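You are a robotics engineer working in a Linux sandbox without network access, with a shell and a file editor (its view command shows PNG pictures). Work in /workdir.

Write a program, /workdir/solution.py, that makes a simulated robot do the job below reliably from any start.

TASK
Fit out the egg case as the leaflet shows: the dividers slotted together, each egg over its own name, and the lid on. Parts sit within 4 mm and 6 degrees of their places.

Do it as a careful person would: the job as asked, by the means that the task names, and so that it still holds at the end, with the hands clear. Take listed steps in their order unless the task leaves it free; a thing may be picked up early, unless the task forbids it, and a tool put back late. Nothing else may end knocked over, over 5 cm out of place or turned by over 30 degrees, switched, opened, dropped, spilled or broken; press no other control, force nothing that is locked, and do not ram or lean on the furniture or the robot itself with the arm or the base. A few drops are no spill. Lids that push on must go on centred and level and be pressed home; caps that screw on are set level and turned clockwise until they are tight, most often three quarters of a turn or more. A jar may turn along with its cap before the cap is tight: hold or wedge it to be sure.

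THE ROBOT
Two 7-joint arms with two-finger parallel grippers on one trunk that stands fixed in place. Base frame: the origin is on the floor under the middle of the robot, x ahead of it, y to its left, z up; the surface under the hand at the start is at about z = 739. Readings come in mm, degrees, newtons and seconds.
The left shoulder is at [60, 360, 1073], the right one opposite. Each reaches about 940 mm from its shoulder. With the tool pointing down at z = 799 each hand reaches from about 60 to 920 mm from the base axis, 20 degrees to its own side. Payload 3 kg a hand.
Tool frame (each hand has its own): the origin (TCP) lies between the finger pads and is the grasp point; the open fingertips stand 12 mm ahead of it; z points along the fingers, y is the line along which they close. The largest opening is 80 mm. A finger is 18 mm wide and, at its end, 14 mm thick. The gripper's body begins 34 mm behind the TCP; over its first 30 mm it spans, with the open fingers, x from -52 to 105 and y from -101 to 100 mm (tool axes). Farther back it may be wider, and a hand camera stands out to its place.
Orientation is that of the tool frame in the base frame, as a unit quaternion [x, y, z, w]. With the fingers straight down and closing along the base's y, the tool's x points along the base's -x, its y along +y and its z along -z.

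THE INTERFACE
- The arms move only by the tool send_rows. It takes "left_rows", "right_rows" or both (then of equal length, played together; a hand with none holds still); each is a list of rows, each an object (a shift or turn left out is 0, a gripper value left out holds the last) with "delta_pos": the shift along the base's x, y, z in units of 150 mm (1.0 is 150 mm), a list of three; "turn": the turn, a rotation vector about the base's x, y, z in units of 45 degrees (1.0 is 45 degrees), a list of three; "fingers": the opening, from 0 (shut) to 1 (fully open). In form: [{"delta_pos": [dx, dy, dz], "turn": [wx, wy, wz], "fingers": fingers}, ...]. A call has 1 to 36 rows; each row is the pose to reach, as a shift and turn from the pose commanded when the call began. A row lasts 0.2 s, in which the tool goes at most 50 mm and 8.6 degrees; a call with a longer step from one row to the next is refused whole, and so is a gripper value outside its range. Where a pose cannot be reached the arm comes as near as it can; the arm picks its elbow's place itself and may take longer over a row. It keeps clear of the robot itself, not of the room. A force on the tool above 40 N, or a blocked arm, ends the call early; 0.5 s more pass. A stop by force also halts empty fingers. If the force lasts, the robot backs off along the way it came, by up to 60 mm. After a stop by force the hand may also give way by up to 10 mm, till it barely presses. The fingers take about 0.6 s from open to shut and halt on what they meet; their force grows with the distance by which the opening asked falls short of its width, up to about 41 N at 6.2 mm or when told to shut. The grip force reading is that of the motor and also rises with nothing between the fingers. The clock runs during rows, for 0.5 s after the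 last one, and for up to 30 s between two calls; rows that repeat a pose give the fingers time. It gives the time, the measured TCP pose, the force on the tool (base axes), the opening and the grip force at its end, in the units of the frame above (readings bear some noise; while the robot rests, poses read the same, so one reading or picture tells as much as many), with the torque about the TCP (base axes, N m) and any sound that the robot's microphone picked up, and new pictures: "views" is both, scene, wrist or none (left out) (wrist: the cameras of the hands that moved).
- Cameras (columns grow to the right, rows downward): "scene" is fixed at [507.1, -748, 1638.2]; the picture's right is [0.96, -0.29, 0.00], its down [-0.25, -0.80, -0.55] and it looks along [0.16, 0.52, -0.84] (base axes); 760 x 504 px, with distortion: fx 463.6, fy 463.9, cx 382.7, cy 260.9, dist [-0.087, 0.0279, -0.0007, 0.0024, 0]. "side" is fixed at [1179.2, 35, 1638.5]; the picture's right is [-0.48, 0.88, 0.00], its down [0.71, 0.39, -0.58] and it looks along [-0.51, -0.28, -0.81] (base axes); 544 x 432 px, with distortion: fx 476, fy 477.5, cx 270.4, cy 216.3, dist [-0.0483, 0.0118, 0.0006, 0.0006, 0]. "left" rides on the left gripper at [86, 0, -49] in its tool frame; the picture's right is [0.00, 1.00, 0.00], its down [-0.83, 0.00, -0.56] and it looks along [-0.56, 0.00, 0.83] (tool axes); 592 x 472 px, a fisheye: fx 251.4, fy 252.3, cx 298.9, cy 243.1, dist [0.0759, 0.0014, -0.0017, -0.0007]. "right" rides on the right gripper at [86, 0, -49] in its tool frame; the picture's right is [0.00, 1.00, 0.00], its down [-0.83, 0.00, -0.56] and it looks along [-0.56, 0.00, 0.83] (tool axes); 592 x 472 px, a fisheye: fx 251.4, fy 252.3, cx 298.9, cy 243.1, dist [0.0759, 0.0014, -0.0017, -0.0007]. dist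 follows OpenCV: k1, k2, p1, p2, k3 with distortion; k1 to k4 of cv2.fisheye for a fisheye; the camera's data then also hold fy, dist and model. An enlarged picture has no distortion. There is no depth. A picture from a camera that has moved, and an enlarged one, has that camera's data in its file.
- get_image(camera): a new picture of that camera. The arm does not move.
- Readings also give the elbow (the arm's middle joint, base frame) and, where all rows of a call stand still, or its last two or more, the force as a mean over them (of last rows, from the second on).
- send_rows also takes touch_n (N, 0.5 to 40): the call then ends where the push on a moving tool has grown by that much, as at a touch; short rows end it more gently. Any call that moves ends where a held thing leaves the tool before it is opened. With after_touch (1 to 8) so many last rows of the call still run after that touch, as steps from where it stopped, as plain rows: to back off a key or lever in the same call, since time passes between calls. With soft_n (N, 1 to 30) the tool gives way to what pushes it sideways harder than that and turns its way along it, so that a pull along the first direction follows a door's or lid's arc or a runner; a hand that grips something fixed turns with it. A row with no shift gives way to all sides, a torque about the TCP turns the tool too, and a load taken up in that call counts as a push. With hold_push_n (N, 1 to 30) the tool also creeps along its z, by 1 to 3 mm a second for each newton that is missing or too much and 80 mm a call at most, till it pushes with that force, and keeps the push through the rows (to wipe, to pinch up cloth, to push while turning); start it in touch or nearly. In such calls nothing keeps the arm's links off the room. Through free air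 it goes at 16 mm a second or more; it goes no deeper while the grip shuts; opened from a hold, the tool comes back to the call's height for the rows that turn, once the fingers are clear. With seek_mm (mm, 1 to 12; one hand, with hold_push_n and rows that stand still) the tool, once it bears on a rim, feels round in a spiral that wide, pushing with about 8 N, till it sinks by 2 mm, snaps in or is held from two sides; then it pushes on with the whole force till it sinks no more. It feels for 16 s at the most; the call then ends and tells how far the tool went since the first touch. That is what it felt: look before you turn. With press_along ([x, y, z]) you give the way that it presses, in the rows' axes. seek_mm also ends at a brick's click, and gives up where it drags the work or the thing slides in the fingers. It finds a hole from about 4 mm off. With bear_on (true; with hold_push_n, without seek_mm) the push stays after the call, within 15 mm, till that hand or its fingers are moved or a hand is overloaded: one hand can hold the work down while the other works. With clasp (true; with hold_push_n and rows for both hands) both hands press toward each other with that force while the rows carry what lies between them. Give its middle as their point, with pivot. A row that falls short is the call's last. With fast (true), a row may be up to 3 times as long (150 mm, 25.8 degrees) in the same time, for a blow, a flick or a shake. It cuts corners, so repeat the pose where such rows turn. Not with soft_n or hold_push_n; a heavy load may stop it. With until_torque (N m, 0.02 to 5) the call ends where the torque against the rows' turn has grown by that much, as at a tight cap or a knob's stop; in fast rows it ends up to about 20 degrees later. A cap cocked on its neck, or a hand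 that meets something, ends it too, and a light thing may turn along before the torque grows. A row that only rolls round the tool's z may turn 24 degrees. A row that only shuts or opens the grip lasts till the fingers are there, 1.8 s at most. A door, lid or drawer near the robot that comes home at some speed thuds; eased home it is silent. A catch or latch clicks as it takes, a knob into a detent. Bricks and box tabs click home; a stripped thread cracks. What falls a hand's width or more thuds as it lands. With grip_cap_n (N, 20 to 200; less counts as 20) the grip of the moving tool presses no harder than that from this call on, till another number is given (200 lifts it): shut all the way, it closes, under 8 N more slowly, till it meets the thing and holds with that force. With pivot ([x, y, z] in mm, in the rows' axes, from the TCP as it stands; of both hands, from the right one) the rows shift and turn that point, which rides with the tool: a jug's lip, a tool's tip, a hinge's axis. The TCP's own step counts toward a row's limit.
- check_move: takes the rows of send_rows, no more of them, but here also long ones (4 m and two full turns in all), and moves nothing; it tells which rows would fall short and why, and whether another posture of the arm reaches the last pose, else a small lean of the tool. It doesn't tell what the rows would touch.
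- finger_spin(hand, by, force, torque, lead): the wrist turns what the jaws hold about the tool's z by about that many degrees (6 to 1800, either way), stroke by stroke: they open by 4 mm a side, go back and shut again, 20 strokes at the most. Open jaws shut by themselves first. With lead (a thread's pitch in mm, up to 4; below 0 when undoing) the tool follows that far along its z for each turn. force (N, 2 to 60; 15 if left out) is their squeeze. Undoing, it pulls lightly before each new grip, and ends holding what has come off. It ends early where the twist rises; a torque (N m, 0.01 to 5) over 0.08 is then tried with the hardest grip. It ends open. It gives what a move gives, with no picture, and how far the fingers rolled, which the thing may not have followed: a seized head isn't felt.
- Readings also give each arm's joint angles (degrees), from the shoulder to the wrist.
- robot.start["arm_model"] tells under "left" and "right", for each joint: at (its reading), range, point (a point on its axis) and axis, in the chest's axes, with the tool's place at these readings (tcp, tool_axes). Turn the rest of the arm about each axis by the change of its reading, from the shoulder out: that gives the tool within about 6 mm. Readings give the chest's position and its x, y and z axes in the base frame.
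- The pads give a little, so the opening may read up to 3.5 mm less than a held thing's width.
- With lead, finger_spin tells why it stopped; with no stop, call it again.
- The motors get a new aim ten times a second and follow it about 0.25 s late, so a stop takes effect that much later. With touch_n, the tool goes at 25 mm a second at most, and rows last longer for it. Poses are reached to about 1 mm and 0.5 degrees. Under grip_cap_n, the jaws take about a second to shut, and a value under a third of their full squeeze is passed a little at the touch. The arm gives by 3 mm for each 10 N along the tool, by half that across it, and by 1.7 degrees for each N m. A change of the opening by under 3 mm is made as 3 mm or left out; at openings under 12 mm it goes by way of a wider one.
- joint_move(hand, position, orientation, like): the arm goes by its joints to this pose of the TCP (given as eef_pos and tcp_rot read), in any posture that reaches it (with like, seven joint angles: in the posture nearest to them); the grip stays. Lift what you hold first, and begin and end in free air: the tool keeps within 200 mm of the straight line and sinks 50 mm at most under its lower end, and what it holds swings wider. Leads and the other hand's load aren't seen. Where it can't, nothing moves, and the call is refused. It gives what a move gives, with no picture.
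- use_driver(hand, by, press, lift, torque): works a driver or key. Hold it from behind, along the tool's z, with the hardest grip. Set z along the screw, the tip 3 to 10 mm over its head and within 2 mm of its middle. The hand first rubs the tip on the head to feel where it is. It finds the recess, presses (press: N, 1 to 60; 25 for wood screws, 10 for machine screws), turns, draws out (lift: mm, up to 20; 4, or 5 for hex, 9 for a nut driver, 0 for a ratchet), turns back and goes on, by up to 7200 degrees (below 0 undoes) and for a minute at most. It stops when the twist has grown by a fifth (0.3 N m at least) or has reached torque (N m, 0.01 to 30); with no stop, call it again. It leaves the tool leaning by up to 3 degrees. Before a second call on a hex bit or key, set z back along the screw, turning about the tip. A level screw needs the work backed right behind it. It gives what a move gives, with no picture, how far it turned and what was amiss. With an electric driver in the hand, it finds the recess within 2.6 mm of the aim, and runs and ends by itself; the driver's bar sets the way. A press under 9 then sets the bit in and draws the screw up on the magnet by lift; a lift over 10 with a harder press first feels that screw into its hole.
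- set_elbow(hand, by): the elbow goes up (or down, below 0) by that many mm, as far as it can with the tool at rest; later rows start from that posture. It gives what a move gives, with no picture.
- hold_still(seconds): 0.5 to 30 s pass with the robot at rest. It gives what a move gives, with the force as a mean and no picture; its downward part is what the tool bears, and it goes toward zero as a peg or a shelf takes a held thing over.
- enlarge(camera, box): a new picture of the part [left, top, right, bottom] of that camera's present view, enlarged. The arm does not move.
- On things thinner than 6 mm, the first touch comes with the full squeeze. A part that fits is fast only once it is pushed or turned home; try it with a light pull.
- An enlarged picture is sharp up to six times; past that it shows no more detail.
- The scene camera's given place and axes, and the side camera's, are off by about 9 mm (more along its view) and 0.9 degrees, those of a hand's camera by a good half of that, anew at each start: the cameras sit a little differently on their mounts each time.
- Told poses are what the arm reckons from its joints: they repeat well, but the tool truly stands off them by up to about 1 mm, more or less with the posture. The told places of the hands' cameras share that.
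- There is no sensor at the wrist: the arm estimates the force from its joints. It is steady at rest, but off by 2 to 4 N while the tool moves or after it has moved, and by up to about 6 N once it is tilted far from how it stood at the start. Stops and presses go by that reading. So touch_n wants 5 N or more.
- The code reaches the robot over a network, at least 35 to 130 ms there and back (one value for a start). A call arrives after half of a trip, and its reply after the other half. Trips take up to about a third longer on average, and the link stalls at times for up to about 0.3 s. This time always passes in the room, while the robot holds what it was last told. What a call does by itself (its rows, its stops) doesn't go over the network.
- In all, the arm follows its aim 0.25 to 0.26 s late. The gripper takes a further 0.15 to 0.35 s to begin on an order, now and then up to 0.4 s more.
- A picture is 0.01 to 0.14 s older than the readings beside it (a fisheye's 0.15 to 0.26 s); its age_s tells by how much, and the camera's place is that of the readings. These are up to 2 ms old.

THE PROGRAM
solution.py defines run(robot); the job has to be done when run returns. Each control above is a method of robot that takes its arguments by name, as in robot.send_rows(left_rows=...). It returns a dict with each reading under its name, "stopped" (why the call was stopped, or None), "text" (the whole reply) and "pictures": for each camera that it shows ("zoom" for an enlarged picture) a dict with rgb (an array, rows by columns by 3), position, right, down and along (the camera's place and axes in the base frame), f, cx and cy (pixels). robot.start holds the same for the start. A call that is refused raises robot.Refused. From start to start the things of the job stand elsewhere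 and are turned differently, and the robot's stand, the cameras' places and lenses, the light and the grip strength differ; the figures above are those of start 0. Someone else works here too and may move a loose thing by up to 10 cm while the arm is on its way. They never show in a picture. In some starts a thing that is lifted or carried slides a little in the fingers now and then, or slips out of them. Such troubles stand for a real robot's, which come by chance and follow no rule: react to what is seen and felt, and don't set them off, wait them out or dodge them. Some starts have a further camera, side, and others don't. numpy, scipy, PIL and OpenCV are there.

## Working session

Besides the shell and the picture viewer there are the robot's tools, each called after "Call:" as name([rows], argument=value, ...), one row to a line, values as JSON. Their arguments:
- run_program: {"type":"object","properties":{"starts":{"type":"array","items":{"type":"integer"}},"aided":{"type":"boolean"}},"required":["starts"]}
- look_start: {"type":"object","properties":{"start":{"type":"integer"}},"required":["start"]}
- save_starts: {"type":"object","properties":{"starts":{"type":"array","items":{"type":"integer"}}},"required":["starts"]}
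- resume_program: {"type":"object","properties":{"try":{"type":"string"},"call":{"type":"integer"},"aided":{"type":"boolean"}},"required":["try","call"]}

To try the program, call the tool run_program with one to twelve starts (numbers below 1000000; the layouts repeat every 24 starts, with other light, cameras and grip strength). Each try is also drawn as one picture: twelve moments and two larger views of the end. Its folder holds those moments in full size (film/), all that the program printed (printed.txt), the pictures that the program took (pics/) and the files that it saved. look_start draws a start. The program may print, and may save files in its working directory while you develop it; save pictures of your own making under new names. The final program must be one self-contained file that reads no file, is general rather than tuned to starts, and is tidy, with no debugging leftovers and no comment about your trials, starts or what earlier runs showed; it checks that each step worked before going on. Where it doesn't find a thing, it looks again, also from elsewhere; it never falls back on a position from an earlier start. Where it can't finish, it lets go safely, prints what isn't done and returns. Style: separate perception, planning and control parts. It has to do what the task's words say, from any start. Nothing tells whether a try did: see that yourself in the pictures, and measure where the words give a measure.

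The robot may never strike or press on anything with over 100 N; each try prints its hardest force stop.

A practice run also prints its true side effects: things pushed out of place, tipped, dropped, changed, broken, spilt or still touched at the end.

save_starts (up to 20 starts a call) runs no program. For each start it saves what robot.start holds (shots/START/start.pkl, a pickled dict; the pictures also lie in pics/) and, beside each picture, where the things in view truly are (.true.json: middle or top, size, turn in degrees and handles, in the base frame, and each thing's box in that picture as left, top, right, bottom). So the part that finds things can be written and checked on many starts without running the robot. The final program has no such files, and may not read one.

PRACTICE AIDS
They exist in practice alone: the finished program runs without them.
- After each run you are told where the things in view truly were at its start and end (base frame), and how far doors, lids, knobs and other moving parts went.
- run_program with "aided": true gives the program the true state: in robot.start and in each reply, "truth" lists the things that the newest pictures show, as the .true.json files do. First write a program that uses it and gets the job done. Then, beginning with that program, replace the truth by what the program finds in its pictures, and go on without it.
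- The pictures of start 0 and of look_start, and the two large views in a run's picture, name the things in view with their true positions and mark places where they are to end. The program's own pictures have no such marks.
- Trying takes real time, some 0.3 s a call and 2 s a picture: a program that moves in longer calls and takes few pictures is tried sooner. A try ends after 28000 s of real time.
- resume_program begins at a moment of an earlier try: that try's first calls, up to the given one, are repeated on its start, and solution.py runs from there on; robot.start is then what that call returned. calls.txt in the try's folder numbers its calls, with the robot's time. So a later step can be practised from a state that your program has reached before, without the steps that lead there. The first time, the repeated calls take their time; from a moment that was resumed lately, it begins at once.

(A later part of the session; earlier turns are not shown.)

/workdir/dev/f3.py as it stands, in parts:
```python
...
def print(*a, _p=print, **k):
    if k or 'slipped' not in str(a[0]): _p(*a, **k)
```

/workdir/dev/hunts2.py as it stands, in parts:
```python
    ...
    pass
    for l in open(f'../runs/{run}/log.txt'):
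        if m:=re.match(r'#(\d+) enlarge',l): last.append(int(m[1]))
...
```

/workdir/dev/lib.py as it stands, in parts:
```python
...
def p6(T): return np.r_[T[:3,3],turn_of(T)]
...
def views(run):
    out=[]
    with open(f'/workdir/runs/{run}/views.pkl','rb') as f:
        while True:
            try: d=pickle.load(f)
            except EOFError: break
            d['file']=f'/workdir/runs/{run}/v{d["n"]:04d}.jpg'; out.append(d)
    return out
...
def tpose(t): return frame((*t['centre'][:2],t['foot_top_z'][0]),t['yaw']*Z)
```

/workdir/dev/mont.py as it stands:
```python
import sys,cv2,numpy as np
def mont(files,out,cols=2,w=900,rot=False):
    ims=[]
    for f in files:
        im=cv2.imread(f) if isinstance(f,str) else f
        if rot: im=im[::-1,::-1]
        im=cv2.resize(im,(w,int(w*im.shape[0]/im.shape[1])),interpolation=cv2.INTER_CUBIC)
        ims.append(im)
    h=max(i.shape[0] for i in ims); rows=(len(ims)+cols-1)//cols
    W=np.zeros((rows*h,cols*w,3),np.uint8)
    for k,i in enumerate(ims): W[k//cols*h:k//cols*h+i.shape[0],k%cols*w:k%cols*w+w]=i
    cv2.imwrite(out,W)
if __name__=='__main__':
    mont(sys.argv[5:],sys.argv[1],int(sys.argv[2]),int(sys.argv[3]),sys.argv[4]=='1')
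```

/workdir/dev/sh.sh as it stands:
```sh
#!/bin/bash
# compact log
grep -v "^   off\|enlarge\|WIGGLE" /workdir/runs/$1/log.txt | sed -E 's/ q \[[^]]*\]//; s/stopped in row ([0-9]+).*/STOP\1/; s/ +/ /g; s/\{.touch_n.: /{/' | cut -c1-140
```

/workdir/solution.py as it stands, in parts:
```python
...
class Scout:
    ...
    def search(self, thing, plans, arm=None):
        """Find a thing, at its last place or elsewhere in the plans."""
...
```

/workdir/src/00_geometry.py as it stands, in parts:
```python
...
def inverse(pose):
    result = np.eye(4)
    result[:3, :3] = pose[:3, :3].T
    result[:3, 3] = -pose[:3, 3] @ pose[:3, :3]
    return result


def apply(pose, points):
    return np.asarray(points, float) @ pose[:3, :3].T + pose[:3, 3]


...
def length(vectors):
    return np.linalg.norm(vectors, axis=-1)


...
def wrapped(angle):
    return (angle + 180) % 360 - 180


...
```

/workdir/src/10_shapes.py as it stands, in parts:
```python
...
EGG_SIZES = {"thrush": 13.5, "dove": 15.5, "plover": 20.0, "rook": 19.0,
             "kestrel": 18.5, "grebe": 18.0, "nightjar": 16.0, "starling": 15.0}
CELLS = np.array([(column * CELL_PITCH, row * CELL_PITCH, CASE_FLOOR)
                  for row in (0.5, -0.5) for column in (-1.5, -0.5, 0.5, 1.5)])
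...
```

```bash
cd /workdir && grep "inspect lid" runs/025_start122/log.txt; cd dev; python3 - <<'E'
from lib import *
last=None
for d in views('025_start122'):
    t=[t['centre'] for t in d['truth'] if 'lid' in t['name']]; p=d['state']['things']['lid'][0]
    s=(t and t[0], None if p is None else p6(p).round().tolist())
    if t and s!=last: print(d['n'],s); last=s
    if d['n']>160: break
E
cd ..; dev/sh.sh 025_start128 | grep -B22 "SETBACK"; dev/sh.sh 025_start120 | grep -A48 "^hunt" | head -75
```

```text
inspect lid [-1.93  0.85 -0.2   0.    0.   -1.89] 0.88
inspect lid [ 0.11 -3.08 -0.63  0.    0.    0.9 ] 0.23
inspect lid [-1.16 -3.52  0.07  0.    0.    1.1 ] 0.22
inspect lid [-1.81  1.18 -0.49  0.    0.   -0.79] 0.92
inspect lid [ 1.2  -0.61 -0.25  0.    0.   -0.14] 0.79
3 ([909.0, -212.0, 751.0], None)
30 ([909.0, -212.0, 751.0], [909.0, -210.0, 734.0, -0.0, -0.0, -92.0])
123 ([885.0, -259.0, 751.0], [909.0, -210.0, 734.0, -0.0, -0.0, -92.0])
146 ([885.0, -259.0, 751.0], [885.0, -258.0, 734.0, -0.0, -0.0, -91.0])
release err [0.29 0.5 0.12] [-0.03 -0.15 0.19]
#193 356.9 l 1 [641.9, 111.8, 781.2] F [1.6, 0.4, 1.8] w 34.7 
#194 358.9 l 7 [641.7, 111.2, 826.0] F [-0.5, 0.9, -0.7] w 34.7 
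inspect case [ 0.09 0.03 -0.57 0. 0. -0.01] 0.85
refit nightjar egg [-0.48 -0.13 0.64 0.17 -0.21 -1.09] 0.86
== step at call 196
== move grebe egg left True [-0. -0. 29.25 0. -0. 90. ] [-26. -26. 15.55 0. 0. 0. ] 36.0 1.5
#197 362.7 l 14 [541.9, 278.7, 804.4] F [-0.2, 0.1, 2.2] w 44.1 
inspect grebe egg [-1.18 0.23 0.43 0. 0. 0.6 ] 0.83
#199 364.3 l 4 [541.4, 279.3, 790.7] F [0.5, -1.0, 0.5] w 44.1 
#200 366.3 l 7 {6.0} [541.0, 279.2, 765.4] F [-0.6, -0.8, 1.7] w 44.1 
grasp err [ 0.12 -0.21 0.74] [-0.07 -0.15 0.22]
#201 368.0 l 1 [540.8, 279.6, 765.2] F [0.5, -1.5, 3.5] w 35.1 
#202 369.6 l 5 [540.4, 279.6, 780.3] F [0.6, -1.8, -1.6] w 35.1 
#203 373.9 l 18 [658.8, 160.1, 832.1] F [0.4, -1.3, 0.5] w 34.7 
hold grebe egg [-0.42 0.02 -0.26 -1.32 -0.64 0.99] 0.71 [-0.34 0.13 -0.3 -0.2 -0.99 3.29] 0.75
inspect case [ 0.15 -0.01 -0.48 0. 0. 0.02] 0.85
miss [ 0.6 -0.37 0.07] [ 1.07 -0.92 -0.88]
fall 9.708523039867494
#206 375.8 l 4 [658.7, 160.8, 829.0] F [0.7, -2.1, 1.0] w 34.7 
#207 378.5 l 11 {6.0} [658.2, 160.3, 781.4] F [0.4, -0.4, 1.1] w 33.1 
release err [-0. -0.17 -0.34] [-0.08 -0.17 -0.02]
SETBACK the grebe egg would not go in as it is held 
hunt right short divider [ 587.49 -406.28 756.28 -19.24 116.08 -117.29] [ 591.43 -417.61 756.42] 0.83 ('TRUE', [590.0, -418.0, 755.0], -161.
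#136 238.9 r 19 [556.0, -513.4, 915.4] F [0.2, 1.3, 0.8] w 79.7 
#138 241.9 r 11 [622.3, -415.1, 915.8] F [0.4, 0.7, 1.6] w 79.7 
#140 245.1 r 12 [529.6, -341.7, 915.4] F [1.4, 0.3, 2.1] w 79.7 
hunt right short divider [ 587.34 -406.23 756.53 -19.37 116.69 -116.89] [ 591.27 -417.57 756.56] 0.69 ('TRUE', [590.0, -418.0, 755.0], -161.
== step at call 141
== move right short divider right False [ 12. -11.97 12.03 -0. 127.12 -127.44] [ 587.34 -406.23 756.53 -19.37 116.69 -116.89] 24.00987991288
#142 255.1 r 13 [579.7, -421.5, 808.3] F [1.6, 2.1, 2.5] w 32.1 
inspect right short divider [ 0.33 -0.08 -0.4 -0. -0.02 0. ] 0.79
#144 256.7 r 4 [580.2, -421.4, 794.2] F [0.7, 1.5, 2.3] w 32.1 
#145 258.8 r 7 {6.0} [579.3, -421.4, 768.8] F [-1.3, -0.3, 0.9] w 32.1 
#146 260.1 r 2 {6.0} [579.3, -421.2, 766.4] F [0.6, 0.3, 2.1] w 32.1 STOP2
#147 261.1 r 2 {6.0} [579.3, -421.2, 766.4] F [0.2, 0.5, 4.7] w 32.1 
#148 262.5 r 4 [579.3, -421.2, 766.4] F [0.1, 0.5, 4.8] w 32.1 
grasp err [-0.14 0.06 -2.15] [-0.03 -0.08 -0.15]
#149 263.7 r 1 [579.4, -421.2, 766.4] F [0.7, 0.1, 4.8] w 22.7 
#150 265.4 r 5 [579.5, -421.5, 780.5] F [0.1, 0.7, 1.1] w 22.7 
hold right short divider [-0.04 -0.03 0.09 -0. 0.07 -0.09] 0.90 [-0.07 -0.05 0.12 -0.1 0.06 -0.09] 0.90
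== handover (array([-38., 0., 20., 0., -15., 0.]), array([520. , 0. , 955.47, -41.87, 21.92, -24.79]))
#152 271.9 r 27 [533.3, -6.4, 967.8] F [1.6, -1.3, 0.5] w 22.7 
#153 275.3 l 14 [529.2, 116.3, 1067.6] F [0.4, 0.4, -0.3] w 16.2 
#154 277.6 l 8 [505.5, 53.1, 1000.0] F [-1.6, -0.1, 1.3] w 16.2 
refit right short divider [ 1.08 0.55 2.98 3.09 0.19 -0.17] 0.48
#156 280.3 l 9 [532.3, 126.0, 1078.5] F [-1.9, 0.0, 0.3] w 16.2 
SETBACK the right short divider was not seen in the other hand 
#157 283.6 l 13 [619.5, 560.6, 971.9] F [-0.1, -0.9, 0.6] w 16.2 
#158 289.0 r 18 [574.8, -191.7, 778.4] F [0.2, 1.3, 1.3] w 22.7 
#159 290.9 r 6 {6.0} [575.4, -191.3, 760.5] F [0.9, 0.5, 1.8] w 22.7 STOP6
#160 292.2 r 3 {6.0} [575.4, -191.3, 760.5] F [-0.3, 0.6, 3.2] w 22.7 STOP3
#161 293.4 r 1 [575.5, -191.3, 760.5] F [-0.2, 0.6, 3.1] w 29.7 
#162 295.4 r 7 [575.3, -191.5, 805.0] F [2.3, 1.4, 0.3] w 29.7 
SETBACK the right short divider does not stand where it was set down 
#163 296.5 r 1 [575.4, -191.5, 804.9] F [2.3, 1.4, 0.2] w 36.7 
#164 298.5 r 7 [575.5, -191.6, 850.6] F [0.6, 1.7, 0.7] w 36.7 
#165 301.8 r 13 [619.7, -559.9, 972.6] F [1.2, 2.4, 1.3] w 36.7 
#166 304.6 r 10 [659.7, -249.7, 1012.8] F [0.7, -0.3, 1.2] w 79.5 
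#167 307.2 l 10 [659.7, 250.0, 1012.5] F [0.4, -0.4, 1.0] w 79.9 
#168 get_image {'camera': 'left'}
#169 get_image {'camera': 'right'}
inspect case [-0.17 -0.49 0.71 0. 0. 0.01] 0.85
inspect dove egg [-0.03 -0.52 1.2 0. 0. 0.02] 0.79
inspect plover egg [-0.34 0.11 -0.06 0. 0. -0.01] 0.79
inspect thrush egg [-0.25 -0.39 0.81 0. 0. 0.01] 0.85
inspect rook egg [-0.32 -0.02 -0.08 0. 0. -0.03] 0.8
inspect nightjar egg [-0.35 0.04 -0.49 0. 0. -0.01] 0.8
inspect grebe egg [-0.23 -0.47 -0.03 0. 0. 0. ] 0.78
inspect starling egg [-0.35 -0.14 -0.52 0. 0. -0.01] 0.88
inspect kestrel egg [-0.39 -0.27 -0.11 0. 0. 0.05] 0.86
inspect lid [-0.17 -0.34 0.87 0. 0. 0.02] 0.79
#180 312.2 l 10 [619.9, 560.3, 972.6] F [-0.1, -0.8, 0.3] w 79.9 
#181 316.0 r 16 [577.4, -275.6, 965.8] F [1.8, 0.1, 2.2] w 79.5 
#183 319.3 r 12 [593.5, -157.8, 965.4] F [-0.3, -1.0, 0.7] w 79.5 
#185 322.4 r 12 [478.0, -133.5, 965.4] F [1.8, 1.0, 1.7] w 79.5 
hunt right short divider [ 569.03 -176.12 748.27 -57.04 83.78 -84.84] [ 580.22 -180.44 748.47] 0.77 ('TRUE', [579.0, -181.0, 747.0], -111.0,
#187 333.0 r 19 [589.6, -281.4, 907.5] F [-0.3, 0.1, 0.8] w 79.5 
#189 336.2 r 12 [607.4, -165.2, 907.4] F [0.5, 0.1, 1.9] w 79.5 
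#191 339.2 r 11 [493.3, -137.3, 907.4] F [1.0, 0.9, 1.7] w 79.5 
hunt right short divider [ 568.91 -176.14 748.44 -57.49 84.35 -84.69] [ 580.1 -180.49 748.52] 0.78 ('TRUE', [579.0, -181.0, 747.0], -111.0, 
== step at call 192
== move right short divider right False [ 12. -11.92 12.08 -0. 126.87 -127.69] [ 568.91 -176.14 748.44 -57.49 84.35 -84.69] 24.0254701123911
#193 349.6 r 16 [575.8, -191.6, 800.5] F [0.3, 2.4, 2.1] w 31.9 
inspect right short divider [-0.01 -0.14 -0.13 -0. -0.02 0. ] 0.85
#195 351.2 r 4 [575.8, -191.6, 786.1] F [0.6, 0.8, 1.5] w 31.9 
#196 353.3 r 7 {6.0} [575.3, -192.1, 760.6] F [0.6, 2.1, 1.9] w 31.9 
#197 354.4 r 2 {6.0} [575.5, -192.0, 758.9] F [0.9, 0.8, 1.8] w 31.9 STOP2
#198 355.5 r 2 {6.0} [575.6, -192.0, 758.7] F [-0.9, 0.3, 6.0] w 31.6 
#199 356.9 r 4 [575.6, -192.0, 758.7] F [-0.9, 0.2, 6.1] w 31.6 
grasp err [-0.02 -0.34 -1.83] [-0.04 0.05 -0.12]
#200 358.1 r 1 [575.5, -191.7, 758.7] F [-0.2, 0.3, 1.6] w 22.7 STOP1
#201 359.7 r 5 [575.5, -191.3, 773.7] F [0.0, 0.9, 1.5] w 22.7 
hold right short divider [-0.02 -0.01 -0.17 0. 0. -0.08] 0.84 [-0.01 -0.09 -0.17 -0.42 0.01 -0.08] 0.85
== handover (array([-38., 0., 20., 0., -15., 0.]), array([520. , 0. , 955.47, -41.72, 21.89, -24.79]))
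#203 364.4 r 18 [533.4, -6.3, 969.4] F [2.7, -0.9, -0.4] w 22.7 
#204 367.8 l 14 [528.4, 115.4, 1069.8] F [-0.4, -0.7, 1.0] w 15.5 
#205 370.1 l 8 [505.7, 53.2, 1001.9] F [-0.2, -0.4, 0.7] w 15.5 
```

View /workdir/runs/025_start125/film.png

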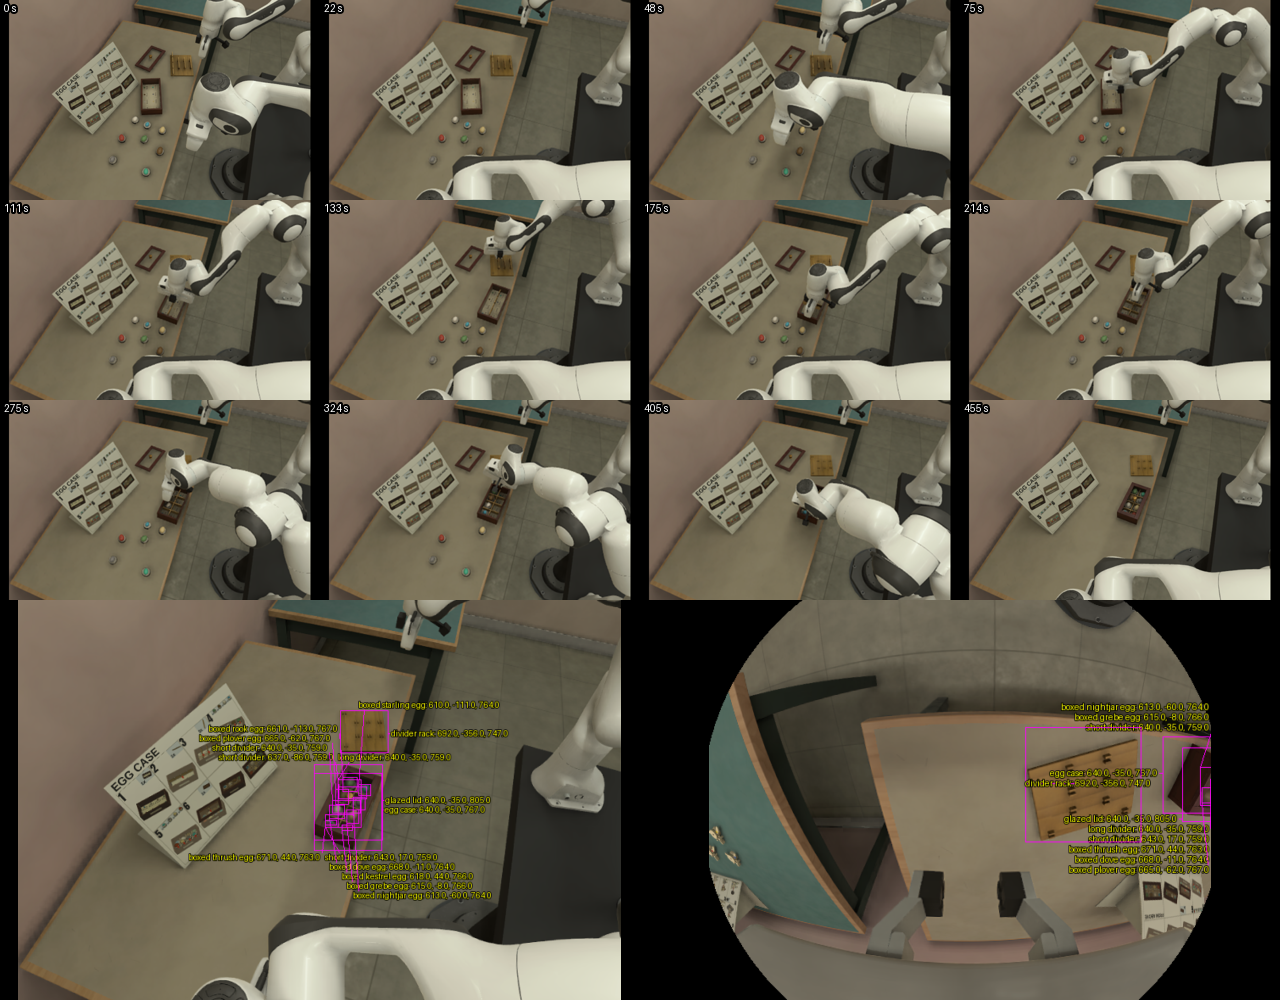

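```bash
cd /workdir && cat src/50_planner.py src/40_reach.py
```

```text
# =============================================================================
# Planning: which hand takes a thing, by which grasp and to where
# =============================================================================

# `goal` is the thing's pose at the release: in the frame of the case for a
# move that `fits` a part, else in the base frame.
Move = collections.namedtuple("Move", "thing side grasp goal fits")
Seating = collections.namedtuple("Seating", "grasp seat cost")
RELAY_COST, SHIFT_COST = 12.0, 25.0
FITTING_SLACK = 12.0


class Planner:
    def __init__(self, bench, reaches):
        self.bench, self.reaches = bench, reaches
        self.seatings = functools.lru_cache(maxsize=None)(self.find_seatings)
        self.failed = []  # the moves that ended in a setback

    def distrust(self, thing, side, grasp):
        """The extra cost of a grasp that has failed more than once."""
        failures = sum(move.thing is thing and move.side == side
                       and np.allclose(move.grasp.tool, grasp.tool, rtol=0.3, atol=0.2)
                       for move in self.failed)
        return RELAY_COST * max(0, failures - 1)

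    def cheapest(self, options, suits):
        """Of some (cost, move) pairs, the cheapest move that is possible and suits, or None."""
        ranked = sorted(options, key=lambda option: option[0] + self.distrust(*option[1][:3]))
        return next((move for cost, move in ranked if cost < np.inf and suits(move)), None)

    def find_seatings(self, part):
        """The grasps that get a part into the case, each with the lowest pose it allows.

        Walls and dividers leave the fingers no room beside an egg, so an egg is let
        go above its place. Of the grasps, those with the least fall are kept.
        """
        earlier = self.bench.parts[:self.bench.parts.index(part)]
        inside = [(CASE, np.eye(4))] + [(each.shape, each.seats[0]) for each in earlier]
        fixed = [pair for pair in inside if not isinstance(pair[0], EggShape)]
        found = []
        for grasp, seat in itertools.product(grasps_of(part.shape), part.seats):
            tool, opening = seat @ grasp.tool, grasp.width + RELEASE_GAP
            fall = max(0.0, hand_overlap(tool, opening, fixed, 0.8 if part.is_egg else 1.5),
                       hand_overlap(tool, grasp.width, inside[len(fixed):], 0.5))
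            found.append((fall, Seating(grasp, shifted(seat, fall * Z), grasp.cost + fall)))
        allowed = min(fall for fall, _ in found) + 6 * part.is_egg
        return [seating for fall, seating in found if fall <= allowed]

    def has_room(self, thing, pose, grasp):
        """Whether the open hand fits round the thing if that stands at this pose."""
        tool = pose @ grasp.tool
        hand = apply(tool, hand_shape(round(grasp.width + APPROACH_GAP)).wireframe)
        body = hand[(hand - tool[:3, 3]) @ tool[:3, 2] < -30]
        return (hand[:, 2].min() > self.bench.table + 1
                and overlap(hand, self.bench.others(thing), 1.5) < 0
                and overlap(body, [(thing.shape, pose)], 1.5) < 0)

    def fittings(self, part, poses, case):
        """The costs of taking a part from each pose into the case, by (side, seating)."""
        for (side, reach), seating in itertools.product(self.reaches.items(), self.seatings(part)):
            tool = seating.grasp.tool
            putting = seating.cost + reach.strain(case @ seating.seat @ tool, FITTING_SLACK)
            move = Move(part, side, seating.grasp, seating.seat, fits=True)
            yield reach.strain(poses @ tool), putting, move

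    def fitting(self, part, pose):
        """The best move that takes a part from a pose straight into the case, if there is one."""
        options = [(taking + putting, move)
                   for taking, putting, move in self.fittings(part, pose, self.bench.case.pose)]
        return self.cheapest(options, lambda move: self.has_room(part, pose, move.grasp))

    def onward(self, part, spots):
        """The least cost of taking a part from each of the spots into the case."""
        return np.min([taking + putting for taking, putting, _
                       in self.fittings(part, spots, self.bench.case.pose)], axis=0)

    def carries(self, thing, spots):
        """The costs of taking a thing to each spot, by (side, grasp)."""
        options = []
        for (side, reach), grasp in itertools.product(self.reaches.items(), grasps_of(thing.shape)):
            taking = grasp.cost + reach.strain(thing.pose @ grasp.tool)
            taking += self.distrust(thing, side, grasp)
            if taking < np.inf and self.has_room(thing, thing.pose, grasp):
                options.append((taking + reach.strain(spots @ grasp.tool), side, grasp))
        return options

    def best_carry(self, thing, spots, spot_costs, suits):
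        """The cheapest move to one of the spots that has room and suits, with its cost."""
        options = self.carries(thing, spots)
        costs = np.array([cost for cost, _, _ in options]).reshape(-1, len(spots)) + spot_costs
        for _ in range(400):
            if not np.any(costs < np.inf):
                break
            option, spot = np.unravel_index(costs.argmin(), costs.shape)
            _, side, grasp = options[option]
            if not self.has_room(thing, spots[spot], grasp):
                costs[option, spot] = np.inf
            elif not suits(spots[spot]):
                costs[:, spot] = np.inf
            else:
                return Move(thing, side, grasp, spots[spot], fits=False), costs[option, spot]
        return None, np.inf

    def spots_round(self, thing, span, step, turns):
        shifts = np.arange(-span, span + 1, step)
        changes = block(shifts, shifts, turns)
        return standing(place_of(thing.pose) + changes, self.bench.table), changes

    def relay(self, part, clear_of=None):
        """A move that sets a part down where some hand can take it on into the case."""
        plan = FloorPlan(self.bench, part)
        spots, changes = self.spots_round(part, 480, 20, np.arange(-180, 180, 30))
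        room = plan.under(plan.room, part.shape, spots).min(axis=1)
        free = (room > 10) & (plan.under(plan.overhang, part.shape, spots).max(axis=1) < 1)
        for pose in (clear_of.thing.pose, clear_of.goal) if clear_of else ():
            free &= length((spots - pose)[:, :2, 3]) > clear_of.thing.shape.radius + 80
        spots, changes, room = spots[free], changes[free], room[free]
        if not len(spots):
            return None
        costs = self.onward(part, spots) + 100 / room + length(changes) / 100
        return self.best_carry(part, spots, costs, lambda spot: self.fitting(part, spot))[0]

    def resting_place(self, thing, side, grasp):
        """The nearest free spot at which a hand can set down what it holds."""
        plan = FloorPlan(self.bench, thing)
        spots, changes = self.spots_round(thing, 400, 16, np.arange(-180, 180, 20))
        room = plan.under(plan.room, thing.shape, spots).min(axis=1)
        costs = (400 / (room + 1) + plan.under(plan.overhang, thing.shape, spots).max(axis=1)
                 + np.minimum(self.onward(thing, spots), 2 * SHIFT_COST) + length(changes) / 80)
        spots = spots @ attitude(thing.shape, grasp)
        costs += self.reaches[side].strain(spots @ grasp.tool)
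        return next((spots[best] for best in np.argsort(costs)[:400]
                     if room[best] > 4 and self.has_room(thing, spots[best], grasp)), None)

    def handover(self, divider, side, held):
        """The move by which the other hand takes a divider by its top, between the arms."""
        other = next(each for each in self.reaches if each != side)
        meetings = standing(block((520, 570, 620), (0,), (-20, 0, 20)), self.bench.table + 210)
        options = []
        for grasp in handover_grasps(divider.shape):
            tools = {side: held.tool, other: grasp.tool}
            left, right = tools["left"][:3, 2], tools["right"][:3, 2]
            angle = np.degrees(np.arccos(np.clip(left @ right, -1, 1)))
            if 65 < angle < 140:
                poses = meetings @ inverse(axes_at(0 * Z, right - left, -right - left))
                costs = sum(self.reaches[each].strain(poses @ tools[each], 30) for each in tools)
                options.append((costs.min() + grasp.cost + abs(angle - 100) / 10,
                                Move(divider, other, grasp, poses[costs.argmin()], fits=False)))
        return self.cheapest(options, lambda move: not hands_clash((held, move.grasp)))

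    def pickup(self, part):
        """A move that just picks a part up, however it lies."""
        grasps = grasps_of(part.shape)
        if part.is_divider and part.askew:
            grasps = [*grasps, *edge_grasps(part.shape, part.pose)]
        options = [(grasp.cost + reach.strain(part.pose @ grasp.tool),
                    Move(part, side, grasp, part.pose, fits=False))
                   for (side, reach), grasp in itertools.product(self.reaches.items(), grasps)]
        return self.cheapest(options, lambda move: self.has_room(part, part.pose, move.grasp))

    def work_at(self, spots, parts):
        """What it would cost to fit the parts with the case at each of the spots."""
        total = 0.0
        for part in parts:
            detour = np.inf if part.home is self.bench.rack else RELAY_COST
            costs = [putting + min(taking, detour)
                     for taking, putting, _ in self.fittings(part, part.pose, spots)]
            best = np.min(costs, axis=0)
            # Later parts may wait for the case to be moved once more.
            total = total + (best if part is parts[0] else np.minimum(best, 3 * SHIFT_COST))
        return total

    def case_slide(self, parts, suits):
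        """The slide of the case to where the parts are easiest to fit, with its cost."""
        case = self.bench.case
        plan = FloorPlan(self.bench, case, *self.bench.contents(case))
        spots, changes = self.spots_round(case, 240, 12, np.arange(-27, 28, 9))
        room_now = plan.under(plan.room, CASE, case.pose).min()
        borne = plan.under(plan.overhang, CASE, spots).max(axis=1) < 20
        spots, changes = spots[borne], changes[borne]
        for share in np.linspace(1, 0.1, 10):
            on_the_way = standing(place_of(case.pose) + share * changes, self.bench.table)
            room = plan.under(plan.room, CASE, on_the_way).min(axis=1)
            free = room >= (12 if share == 1 else np.clip(room_now - 2, 1, 8))
            spots, changes = spots[free], changes[free]
        if not len(spots):
            return None, np.inf
        loose = np.array([part.pose[:3, 3] for part in parts if part.is_egg]).reshape(-1, 3)
        beside = np.abs(apply_each(np.linalg.inv(spots), loose)[..., :2]) - CASE_OUT
        crowding = np.sum(np.maximum(0, 70 - length(np.maximum(beside, 0))), axis=1) / 4
        costs = self.work_at(spots, parts) + crowding + length(changes) / 15 + SHIFT_COST
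        return self.best_carry(case, spots, costs, suits)

    def within_reach(self, part, spot):
        """Whether the hands could get on with a part if the case stood at this spot."""
        with self.bench.supposing(self.bench.case, spot):
            if self.work_at(spot, [part]) == np.inf:
                return False
            if part.home is self.bench.rack:  # a divider on the table may fall over
                return bool(self.fitting(part, part.pose))
            return bool(self.pickup(part))

    def plain_move(self, parts):
        """A move of the first of the parts, or of the case, that gets that part on."""
        part, case = parts[0], self.bench.case
        if part.askew and (move := self.pickup(part)):
            return move
        suits = functools.partial(self.within_reach, part)
        staying = self.work_at(case.pose, parts) if suits(case.pose) else np.inf
        if staying == np.inf or not self.bench.contents(case):
            move, cost = self.case_slide(parts, suits)
            if cost < staying or staying == np.inf:
                return move
        return self.fitting(part, part.pose) or self.relay(part)

    def next_move(self, parts):
        """A plain move, else one that takes a later part out of the way of a plain move."""
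        if move := self.plain_move(parts):
            return move
        for other in parts[1:]:
            with self.bench.supposing(other, shifted(other.pose, -2000 * X)):
                wanted = self.plain_move([part for part in parts if part is not other])
            if wanted and (move := self.pickup(other) if other.askew else self.relay(other, wanted)):
                return move
        return None

# =============================================================================
# Planning: what an arm reaches
# =============================================================================

DOWN = frame(turn=180 * Y)  # fingers down, camera toward the robot


def tool_pose(position, yaw=0.0, lean=(0, 0, 0)):
    """The tool pointing down, turned by the yaw and then leaned by a rotation vector."""
    return frame(position, lean) @ frame(turn=yaw * Z) @ DOWN


def lean_of(tool):
    return unit(np.cross(tool[:3, 2], Z)) * (180 - tilt_of(tool))


class Reach:
    """The limits of one arm, taken from the robot's own model of it."""

    def __init__(self, start, side):
        model = start["arm_model"][side]
        joints = np.array(model["point"], float)
        shoulder, elbow, wrist = joints[1], joints[3], joints[5]
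        fingers = np.array(model["tool_axes"][2], float)
        self.shoulder = shoulder + start["chest position"]
        self.upper_arm, self.forearm = length(elbow - shoulder), length(wrist - elbow)
        self.hand = (model["tcp"] - wrist) @ fingers
        self.crank = length(model["tcp"] - wrist - self.hand * fingers)
        low, high = model["range"][6]
        self.easy_twist = -(low + high) / 2 * np.sign(model["axis"][6] @ fingers)
        self.twist_range = (high - low) / 2

    def bearing(self, tools):
        away = tools[..., :3, 3] - self.shoulder
        return np.degrees(np.arctan2(away[..., 1], away[..., 0]))

    def twist(self, tools):
        """How far the last joint stands from the middle of its range."""
        upright = tools @ DOWN
        yaw = np.arctan2(upright[..., 1, 0] - upright[..., 0, 1],
                         upright[..., 0, 0] + upright[..., 1, 1])
        return wrapped(np.degrees(yaw) - self.bearing(tools) - self.easy_twist)

    def yaw(self, tools):
        """The tool's yaw, counted on past half a turn the way the wrist has to go."""
        return self.bearing(tools) + self.easy_twist + self.twist(tools)

    def slack(self, tools):
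        """How much further the arm could stretch at each pose; below 0 if it can't get there."""
        fingers = tools[..., :3, 2]
        flange = tools[..., :3, 3] - self.hand * fingers - self.shoulder
        wrist = flange - self.crank * unit(np.cross(fingers, np.cross(flange, fingers)))
        span = length(wrist)
        at_wrist = (span ** 2 + self.forearm ** 2 - self.upper_arm ** 2) / (2 * span * self.forearm)
        bend = np.degrees(np.arccos(np.sum(unit(wrist) * fingers, axis=-1))
                          - np.arccos(np.clip(at_wrist, -1, 1)))
        in_range = (0 < bend) & (bend < 150) & (abs(self.twist(tools)) < self.twist_range - 15)
        return np.where(in_range, self.upper_arm + self.forearm - span, -100.0)

    def strain(self, tools, least_slack=4.0):
        """A cost that grows toward the arm's limits and is endless beyond them."""
        slack = self.slack(tools)
        cost = 150 / (abs(slack) + 3) + 3 * (self.twist(tools) / 150) ** 4
        return np.where(slack > least_slack, cost, np.inf)
```

```bash
cd /workdir && cat > build.sh <<'E'
#!/bin/bash
# build.sh [extra files appended]; with none, the final program
cd /workdir
(for f in src/*.py; do cat $f; echo; done | sed -e :a -e '/^\n*$/{$d;N;ba' -e '}'; cat "$@" </dev/null) > solution.py
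[ $# = 0 ] && sed -i -E '/^\s*dbg\(/d' solution.py
python3 -c "import ast;ast.parse(open('solution.py').read())"; wc -l solution.py
E
./build.sh; python3 - <<'E'
import ast,re,collections
s=open('solution.py').read(); t=ast.parse(s)
words=collections.Counter(n.id if isinstance(n,ast.Name) else n.attr for n in ast.walk(t) if isinstance(n,(ast.Name,ast.Attribute)) and isinstance(n.ctx,ast.Load))
for n in ast.walk(t):
    if isinstance(n,(ast.FunctionDef,ast.ClassDef)) and not words[n.name] and n.name!='__init__': print('unused',n.name)
    if isinstance(n,(ast.Name,ast.Attribute)) and isinstance(n.ctx,ast.Store):
        k=n.id if isinstance(n,ast.Name) else n.attr
        if not words[k] and k!='_': print('unused var',k,n.lineno)
    if isinstance(n,(ast.Import,ast.ImportFrom)):
        for a in n.names:
            if not words[a.asname or a.name]: print('unused import',a.name)
    if isinstance(n,ast.FunctionDef):
        loads={m.id for m in ast.walk(n) if isinstance(m,ast.Name) and isinstance(m.ctx,ast.Load)}
        for m in ast.walk(n):
            if isinstance(m,ast.Name) and isinstance(m.ctx,ast.Store) and m.id not in loads and m.id!='_': print('local',n.name,m.id)
        for a in n.args.args:
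            if a.arg not in loads and a.arg!='self': print('arg',n.name,a.arg)
for i,l in enumerate(s.split('\n'),1):
    if len(l)>100: print('long',i,l)
    if re.search('dbg|SPY|abort|true_of|p6',l): print('debug',i,l)
print(re.findall(r'\n\n\n\n+',s))
E
cat src/00_geometry.py; sed -n 24,127p src/10_shapes.py
```

```text
2303 solution.py
arg edges eye
long 1512             if wanted and (move := self.pickup(other) if other.askew else self.relay(other, wanted)):
['\n\n\n\n', '\n\n\n\n']
"""Fit out the egg case: long divider, short dividers, back row, front row, lid.

The file has five parts: geometry, the shapes of the things, perception,
planning and control; the job at the end strings them together.
Lengths are in mm, angles in degrees and poses are 4 x 4 matrices.
"""
import collections
import contextlib
import functools
import itertools

import cv2
import numpy as np
from scipy import ndimage
from scipy.optimize import linear_sum_assignment
from scipy.spatial import ConvexHull
from scipy.spatial.transform import Rotation

# =============================================================================
# Geometry
# =============================================================================

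X, Y, Z = np.eye(3)


def frame(position=(0, 0, 0), turn=(0, 0, 0)):
    """The pose with this position and this rotation vector."""
    pose = np.eye(4)
    pose[:3, :3] = cv2.Rodrigues(np.radians(np.asarray(turn, float)))[0]
    pose[:3, 3] = position
    return pose


def inverse(pose):
    result = np.eye(4)
    result[:3, :3] = pose[:3, :3].T
    result[:3, 3] = -pose[:3, 3] @ pose[:3, :3]
    return result


def apply(pose, points):
    return np.asarray(points, float) @ pose[:3, :3].T + pose[:3, 3]


def apply_each(poses, points):
    """The points as each of a stack of poses places them."""
    return points @ poses[..., :3, :3].swapaxes(-1, -2) + poses[..., None, :3, 3]


def frames(positions, angles):
    """A stack of poses, each turned about x, then y, then z by its three angles."""
    poses = np.tile(np.eye(4), (len(angles), 1, 1))
    poses[:, :3, 3] = positions
    for (first, second), angle in zip(((1, 2), (2, 0), (0, 1)), np.radians(angles).T):
        rows = (poses[:, first, :3] + 1j * poses[:, second, :3]) * np.exp(1j * angle)[:, None]
        poses[:, first, :3], poses[:, second, :3] = rows.real, rows.imag
    return poses


def standing(places, height):
    """A stack of upright poses, from rows of x, y and yaw."""
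    return frames(places * (1, 1, 0) + height * Z, places * Z)


def shifted(pose, shift):
    return frame(shift) @ pose


def turn_of(pose):
    return Rotation.from_matrix(pose[:3, :3]).as_rotvec(degrees=True)


def yaw_of(pose):
    return np.degrees(np.arctan2(pose[1, 0], pose[0, 0]))


def place_of(pose):
    return np.r_[pose[:2, 3], yaw_of(pose)]


def tilt_of(pose):
    return np.degrees(np.arccos(np.clip(pose[2, 2], -1, 1)))


def levelled(pose, height):
    """The upright pose at this height with the same x, y and yaw."""
    return frame((pose[0, 3], pose[1, 3], height), yaw_of(pose) * Z)


def axes_at(origin, across, up):
    """The pose whose y and z axes point these two ways, which are square to each other."""
    pose = frame(origin)
    pose[:3, :3] = unit(np.array([np.cross(across, up), across, up])).T
    return pose


def step_between(start, end):
    """The shift and the turn, in the outer axes, that lead from start to end."""
    return end[:3, 3] - start[:3, 3], turn_of(end @ inverse(start))


def stepped(pose, shift, turn):
    """The pose after a shift and a turn about its own origin, in the outer axes."""
    result = frame(turn=turn) @ pose
    result[:3, 3] = pose[:3, 3] + shift
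    return result


def length(vectors):
    return np.linalg.norm(vectors, axis=-1)


def unit(vectors):
    return vectors / (length(vectors)[..., None] + 1e-12)


def wrapped(angle):
    return (angle + 180) % 360 - 180


def circle(count):
    """Unit vectors spread evenly round the z axis."""
    angles = np.arange(count) * 2 * np.pi / count
    return np.stack([np.cos(angles), np.sin(angles), 0 * angles], axis=1)


DARKER, EITHER, BRIGHTER = -1, 0, 1  # how the picture looks beyond an edge


def block(xs, ys, zs):
    return np.array(list(itertools.product(xs, ys, zs)), float)


def drum(radius, low, high, count=16):
    return np.vstack([circle(count) * radius + low * Z, circle(count) * radius + high * Z])


def edge_rows(points, tangents, outwards, beyond):
    """Pieces of edge, one a row: middle, half piece, outward direction, contrast."""
    rows = np.empty((len(points), 10))
    rows[:, :3], rows[:, 3:6], rows[:, 6:9], rows[:, 9] = points, tangents, outwards, beyond
    return rows


def line(start, end, outward, beyond=EITHER, piece=8.0):
    start, end = np.array(start, float), np.array(end, float)
    count = max(2, int(length(end - start) / piece))
    shares = (np.arange(count)[:, None] + 1) / (count + 1)
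    return edge_rows(start + shares * (end - start), (end - start) / (2 * count + 2),
                     outward, beyond)


def rectangle(half_x, half_y, height, beyond=EITHER):
    sides = []
    for sign in (-1, 1):
        x, y = sign * half_x, sign * half_y
        sides += [line((x, -half_y, height), (x, half_y, height), sign * X, beyond, 6.0),
                  line((-half_x, y, height), (half_x, y, height), sign * Y, beyond, 9.0)]
    return np.vstack(sides)


def ring(centre, radius, count, beyond=EITHER):
    outwards = circle(count)
    return edge_rows(centre + radius * outwards, np.cross(Z, outwards) * radius * 0.08,
                     outwards, beyond)


def outline(points, eye, count, beyond=EITHER):
    """Evenly spread pieces of the outline of a convex body as seen from the eye."""
    ahead = unit(points.mean(axis=0) - eye)
    across = unit(np.cross(ahead, np.eye(3)[np.argmin(np.abs(ahead))]))
    plane = np.array([across, np.cross(ahead, across)])
    seen = (points - eye) @ plane.T / ((points - eye) @ ahead)[:, None]
    corners = ConvexHull(seen).vertices
    following = np.roll(corners, -1)
    sides = seen[following] - seen[corners]
    way = np.concatenate([[0], np.cumsum(length(sides))])
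    wanted = (np.arange(count) + 0.5) / count * way[-1]
    side = np.searchsorted(way, wanted) - 1
    share = ((wanted - way[side]) / length(sides[side]))[:, None]
    middles = points[corners[side]] * (1 - share) + points[following[side]] * share
    tangents = unit(sides[side] @ plane)
    piece = way[-1] * length(middles[0] - eye) / count
    return edge_rows(middles, tangents * piece * 0.4, np.cross(tangents, ahead), beyond)


class Shape:
    """A union of convex solids, each given by its corners, and the edges it shows."""

    def __init__(self, solids, edges=(), rim=()):
        self.solids = solids
        self.corners = np.vstack(solids)
        self.faces = [np.unique(ConvexHull(solid).equations.round(6), axis=0)
                      for solid in solids]
        self.fixed_edges = np.vstack([np.empty((0, 10)), *edges])
        self.rim = np.vstack([np.empty((0, 10)), *rim])
        self.sketch = np.vstack([self.fixed_edges, self.rim])  # hidden edges included
        self.from_above = self.sketch[length(self.sketch[:, 3:5]) > 2]  # the long level ones
        self.middle = (self.corners.min(axis=0) + self.corners.max(axis=0)) / 2
        self.radius = length(self.corners - self.middle).max()
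        # How far it reaches from each of its axes.
        self.leverage = length(np.cross(self.corners[:, None] - self.middle, np.eye(3))).max(axis=0)

    def passages(self, starts, rays, margin):
        """Where rays enter and leave each solid, grown by the margin, as multiples of the ray."""
        for faces in self.faces:
            rate = rays @ faces[:, :3].T + 1e-9
            crossing = (margin - faces[:, 3] - starts @ faces[:, :3].T) / rate
            yield (np.where(rate < 0, crossing, -np.inf).max(axis=1),
                   np.where(rate > 0, crossing, np.inf).min(axis=1))

    def hides(self, eye, points, margin):
        """Which points lie behind the shape as seen from the eye."""
        return np.any([np.maximum(enters, 0) < np.minimum(leaves, 1)
                       for enters, leaves in self.passages(eye, points - eye, margin)], axis=0)

    def overlap(self, pose, points, margin):
        """How far the points must rise to lie above the shape; below 0 if they may sink."""
        near = length(points[:, :2] - apply(pose, self.middle)[:2]) < self.radius + 2 * margin
        if not near.any():
            return -np.inf
        passages = self.passages(apply(inverse(pose), points[near]), pose[2, :3], margin)
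        return max(leaves[enters < leaves].max(initial=-np.inf) for enters, leaves in passages)

    def wireframe(self):
        """Points along the edges and across the faces, closer together on small solids."""
        points = []
        for solid in self.solids:
            spacing = np.clip(length(np.ptp(solid, axis=0)) / 25, 1.5, 7.0)
```

```bash
cd /workdir && sed -n 1,175p src/25_search.py
```

```text
# =============================================================================
# Perception: searching the table
# =============================================================================

DIRECTIONS = 24
FALL_RANGE = 300.0  # how far from the hand a fallen thing is looked for


def brightening(image, crisp=False):
    """For each direction, how clearly an image gets brighter that way at each pixel.

    If `crisp`, only the middle of a sharp edge counts, and no soft shadow.
    """
    down, right = np.gradient(cv2.GaussianBlur(np.log(image + 15), None, 0.7), axis=(0, 1))
    slopes = down + 1j * right
    slope = np.take_along_axis(slopes, np.abs(slopes).argmax(axis=2)[..., None], 2)[..., 0]
    steep, heading = np.abs(slope), np.angle(slope)
    if crisp:
        steep = 3 * np.maximum(steep - 1.2 * cv2.GaussianBlur(steep, None, 2.0), 0)
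    clear = steep ** 2 / (steep ** 2 + 0.035 ** 2)
    angles = np.arange(DIRECTIONS, dtype=np.float32) * 2 * np.pi / DIRECTIONS
    return np.array([clear * np.exp(14 * (np.cos(heading - angle) - 1)) for angle in angles])


def widened(layer, reach):
    square = np.ones((2 * round(reach) + 1,) * 2, np.uint8)
    return cv2.GaussianBlur(cv2.dilate(layer, square), None, reach)


class PlanView:
    """The edges in some views, laid out on level planes as if seen from straight above."""
    CORNER, SIZE, CELL = np.array([340.0, -780.0]), (230, 390), 4.0

    def __init__(self, views, table):
        self.views, self.table, self.layers = views, table, {}

    def laid_out(self, view, height):
        cells = np.moveaxis(np.mgrid[:2 * self.SIZE[0], :2 * self.SIZE[1], :1], 0, -1)[:, :, 0]
        points = cells * self.CELL / 2 + (*self.CORNER, self.table + height)
        return [widened(layer, 1.0)[::2, ::2]
                for layer in brightening(view.sample(view.project(points)))]

    def layer(self, height):
        if height not in self.layers:
            self.layers[height] = np.max([self.laid_out(view, height) for view in self.views], 0)
        return self.layers[height]

    def match(self, edges, yaw):
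        """How well level edges, turned by the yaw, fit with their origin at each cell."""
        turned = frame(turn=yaw * Z)
        cells = np.rint(apply(turned, edges[:, :3]) / self.CELL).astype(int)
        outward = apply(turned, edges[:, 6:9])
        ways = np.rint(np.arctan2(outward[:, 1], outward[:, 0]) / (2 * np.pi) * DIRECTIONS)
        pad = np.abs(cells[:, :2]).max() + 1
        total = np.zeros(np.add(self.SIZE, 2 * pad), np.float32)
        for (x, y, z), way, beyond in zip(cells, ways.astype(int), edges[:, 9]):
            layer = self.layer(z // 2 * 2 * self.CELL)
            brighter = layer[way % DIRECTIONS]
            darker = layer[(way + DIRECTIONS // 2) % DIRECTIONS]
            total[pad - x:-pad - x, pad - y:-pad - y] += (
                brighter if beyond > 0 else darker if beyond < 0 else np.maximum(brighter, darker))
        return total[pad:-pad, pad:-pad] / len(edges)

    def candidates(self, edges, yaws, count, apart):
        """The best (score, pose) pairs for a thing that stands on the table."""
        scores = np.array([self.match(edges, yaw) for yaw in yaws])
        best = scores.max(axis=0)
        peaks = np.argwhere(best == ndimage.maximum_filter(best, int(2 * apart / self.CELL) | 1))
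        peaks = sorted(map(tuple, peaks), key=lambda cell: -best[cell])[:count]
        return [(best[cell], frame((*(self.CORNER + self.CELL * np.array(cell)), self.table),
                                   yaws[scores[(..., *cell)].argmax()] * Z)) for cell in peaks]


def likely_poses(shape, plans, count, contents=()):
    """The poses, best first, at which the plans suggest that a shape stands.

    `contents` lists (shape, offset) pairs of what stands in it.
    """
    edges, yaws = [shape.from_above], np.arange(-180, 0, 3)
    for inner, offset in contents:
        edges.append(inner.from_above[inner.from_above[:, 2] > 0] + np.r_[offset, np.zeros(7)])
    if isinstance(shape, EggShape):
        yaws = [0]
    elif shape is RACK:
        yaws = np.arange(-180, 180, 4)
    elif shape is LEAFLET:
        edges = [shape.fixed_edges]
    found = [each for plan in plans for each in plan.candidates(np.vstack(edges), yaws, count, 20)]
    poses = []
    for _, pose in sorted(found, key=lambda each: -each[0]):
        if all(length(pose[:2, 3] - other[:2, 3]) > 20 for other in poses):
            poses.append(pose)
    return poses[:count]


class StrayEdges:
    """The edges in a view that none of the known (shape, pose) pairs accounts for."""

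    def __init__(self, view, known, point):
        self.view = view
        per_mm = view.lens.focal[0] / length(point - view.pose[:3, 3])
        stray = np.ones(view.image.shape[:2], np.float32)
        for shape, pose in known:
            edges = shape.edges(apply(inverse(pose), view.pose[:3, 3]))
            middles, halves = self.pieces(edges[view.sees(apply(pose, edges[:, :3]))], pose)
            ends = np.stack([middles - 2 * halves, middles + 2 * halves], axis=1)
            cv2.polylines(stray, list(ends.astype(np.int32)), False, 0, int(2 + 1.5 * per_mm))
            if shape is LEAFLET:  # full of lines
                points = apply(inverse(view.pose) @ pose, shape.wireframe)
                pixels = view.lens.project(points[unit(points)[:, 2] > 0.2]).astype(np.int32)
                if len(pixels):
                    cv2.fillConvexPoly(stray, cv2.convexHull(pixels), 0)
        layers = np.maximum(*np.split(brightening(view.image, crisp=True), 2)) * stray
        self.within = functools.lru_cache(maxsize=1)(lambda reach: np.array(
            [np.pad(widened(layer, max(reach * per_mm, 0.8)), 1) for layer in layers]))

    def pieces(self, edges, poses):
        seen = inverse(self.view.pose) @ poses
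        middles, ends = (self.view.lens.project(apply_each(seen, points)) + 0.5
                         for points in (edges[:, :3], edges[:, :3] + edges[:, 3:6]))
        return middles, ends - middles

    def score(self, edges, poses, reach):
        """For each of the poses, the share of the edges that lie within reach of stray ones."""
        layers, (middles, halves) = self.within(reach), self.pieces(edges, poses)
        ways = np.rint(np.arctan2(-halves[..., 1], halves[..., 0]) / np.pi * len(layers))
        cells = np.clip(middles + 1, 0, np.subtract(layers.shape[:0:-1], 1)).astype(int)
        return layers[ways.astype(int) % len(layers), cells[..., 1], cells[..., 0]].mean(axis=-1)


class FallSite:
    """Some views of where a thing fell, near an upright pose on the table."""

    def __init__(self, shape, place, views, known):
        self.shape, self.place, self.views, self.known = shape, place, views, known
        self.strays = [StrayEdges(view, known, place[:3, 3]) for view in views]
        self.random = np.random.default_rng(0)
        self.edges = self.random.permutation(shape.sketch) - np.r_[shape.middle, np.zeros(7)]

    def scores(self, middles, count, reach):
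        """How well the thing fits in all the views with its middle at each of these poses."""
        return np.mean([np.sqrt(stray.score(self.edges[:count], middles, reach))
                        for stray in self.strays], axis=0) ** 2

    def guesses(self, doubt):
        """Likely poses, best first: the best of many random ones climb to where they fit."""
        shape, random, best = self.shape, self.random, []
        spread = (doubt, doubt, 30, 10 if shape is LID else 100, 10, 25)
        for _ in range(80):
            draws = random.standard_t(3, (5000, 6)) * spread
            draws[:, 2] = abs(draws[:, 2])
            draws = draws[(length(draws[:, :2]) < FALL_RANGE) & (draws[:, 2] < 2 * CASE_RIM)]
            poses = self.place @ frames(draws[:, :3], draws[:, 3:])
            best += list(poses[np.argsort(-self.scores(poses, 20, 3.0))[:5]])
        for reach in np.repeat((3.0, 2.0, 1.2, 0.7), 6):
            steps = random.standard_t(2, (40, 6)) * (random.random((40, 6)) < 0.5) * reach
            steps *= np.outer(np.arange(40) / 25, (4, 1, 1.5, *np.degrees(1.5 / shape.leverage)))
            poses = np.array(best)[:, None] @ frames(steps[:, :3], steps[:, 3:])
            worth = self.scores(poses, 60, reach)
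            best = poses[np.arange(len(poses)), worth.argmax(axis=1)]
            best = best[np.argsort(-worth.max(axis=1))[:round(0.93 * len(best))]]
        distinct = []
        while len(best):
            distinct.append(best[0] @ frame(-shape.middle))
            leans = length(np.cross(best[:, :3, 2], best[0, :3, 2]))
            best = best[length(best[:, :3, 3] - best[0, :3, 3]) + 12 * leans > 5]
        return distinct

    def fit(self, guess):
        """The pose near a guess that fits the views, its quality and its share of stray edges."""
        middle = frame(self.shape.middle)
        spread = np.r_[3, 2, 2, np.degrees(2 / self.shape.leverage)]
        pose, quality = fit_pose(self.shape, guess, self.views, spread, self.known, guess @ middle)
        if apply(pose, self.shape.corners)[:, 2].min() < self.place[2, 3] - 3:
```

```bash
cd /workdir/dev && cat > t46.py <<'E'
from lib import *
import re,os
rows=collections.defaultdict(list)
for run in sorted(os.listdir('../runs')):
    if not int(sys.argv[1])<=int(run[:3]) or not os.path.exists(f'../runs/{run}/views.pkl'): continue
    vs=views(run); log=open(f'../runs/{run}/log.txt').read(); T=vs[-1]['truth']
    if not T: continue
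    c=[t for t in T if t['name']=='egg case']
    for t in T if c else ():
        if 'boxed' not in t['name']: continue
        n=t['name'].split()[1]
        p=apply(inverse(tpose(c[0])),t['centre'])[:2]-CELLS[list(EGG_SIZES).index(n)][:2]; yaw=wrapped(t['yaw']-c[0]['yaw'])
        if length(p)>15: continue
        m=list(re.finditer(rf'== move {n} egg \w+ True \[([^]]*)\] \[([^]]*)\] ([\d.]+)',log))[-1]; g=np.array(m[1].split(),float); rest=log[m.end():]
        fall=float(re.search(r'fall ([-\d.]+)',rest)[1]); rf=np.array(re.search(r'refit [a-z ]+\[([^]]*)\]',rest)[1].split(),float)
        miss=np.array(re.search(r'miss \[[^]]*\] \[([^]]*)\]',rest)[1].split(),float)
        kind='box' if float(m[3])==42 else 'along' if float(m[3])==2*EGG_SIZES[n] else 'across'
        rows[n,kind].append((*p,yaw,fall,rf[5],miss[2],run))
        if abs(yaw)>=4 or length(p)>2.8: print('   ',run,n,kind,p,yaw,'fall %.0f'%fall,'seen %.1f miss %.1f'%(rf[5],miss[2]),g[3:])
for k in sorted(rows):
    A=np.array([r[:6] for r in rows[k]]); print(k,len(A),'mean',A[:,:5].mean(0),'sd',A[:,:5].std(0))
E
python3 t46.py 20
```

```text
    023_start104 rook across [-0.42 -2.85] -4.0 fall 24 seen -3.3 miss 0.3 [12. -0. -0.]
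    023_start111 thrush across [-1.5  -0.83] -4.0 fall 35 seen -3.3 miss 0.4 [ 0. -0.  0.]Traceback (most recent call last):
  File "/workdir/dev/t46.py", line 15, in <module>
    fall=float(re.search(r'fall ([-\d.]+)',rest)[1]); rf=np.array(re.search(r'refit [a-z ]+\[([^]]*)\]',rest)[1].split(),float)
               ~~~~~~~~~~~~~~~~~~~~~~~~~~~~~~~~~^^^
TypeError: 'NoneType' object is not subscriptable
```

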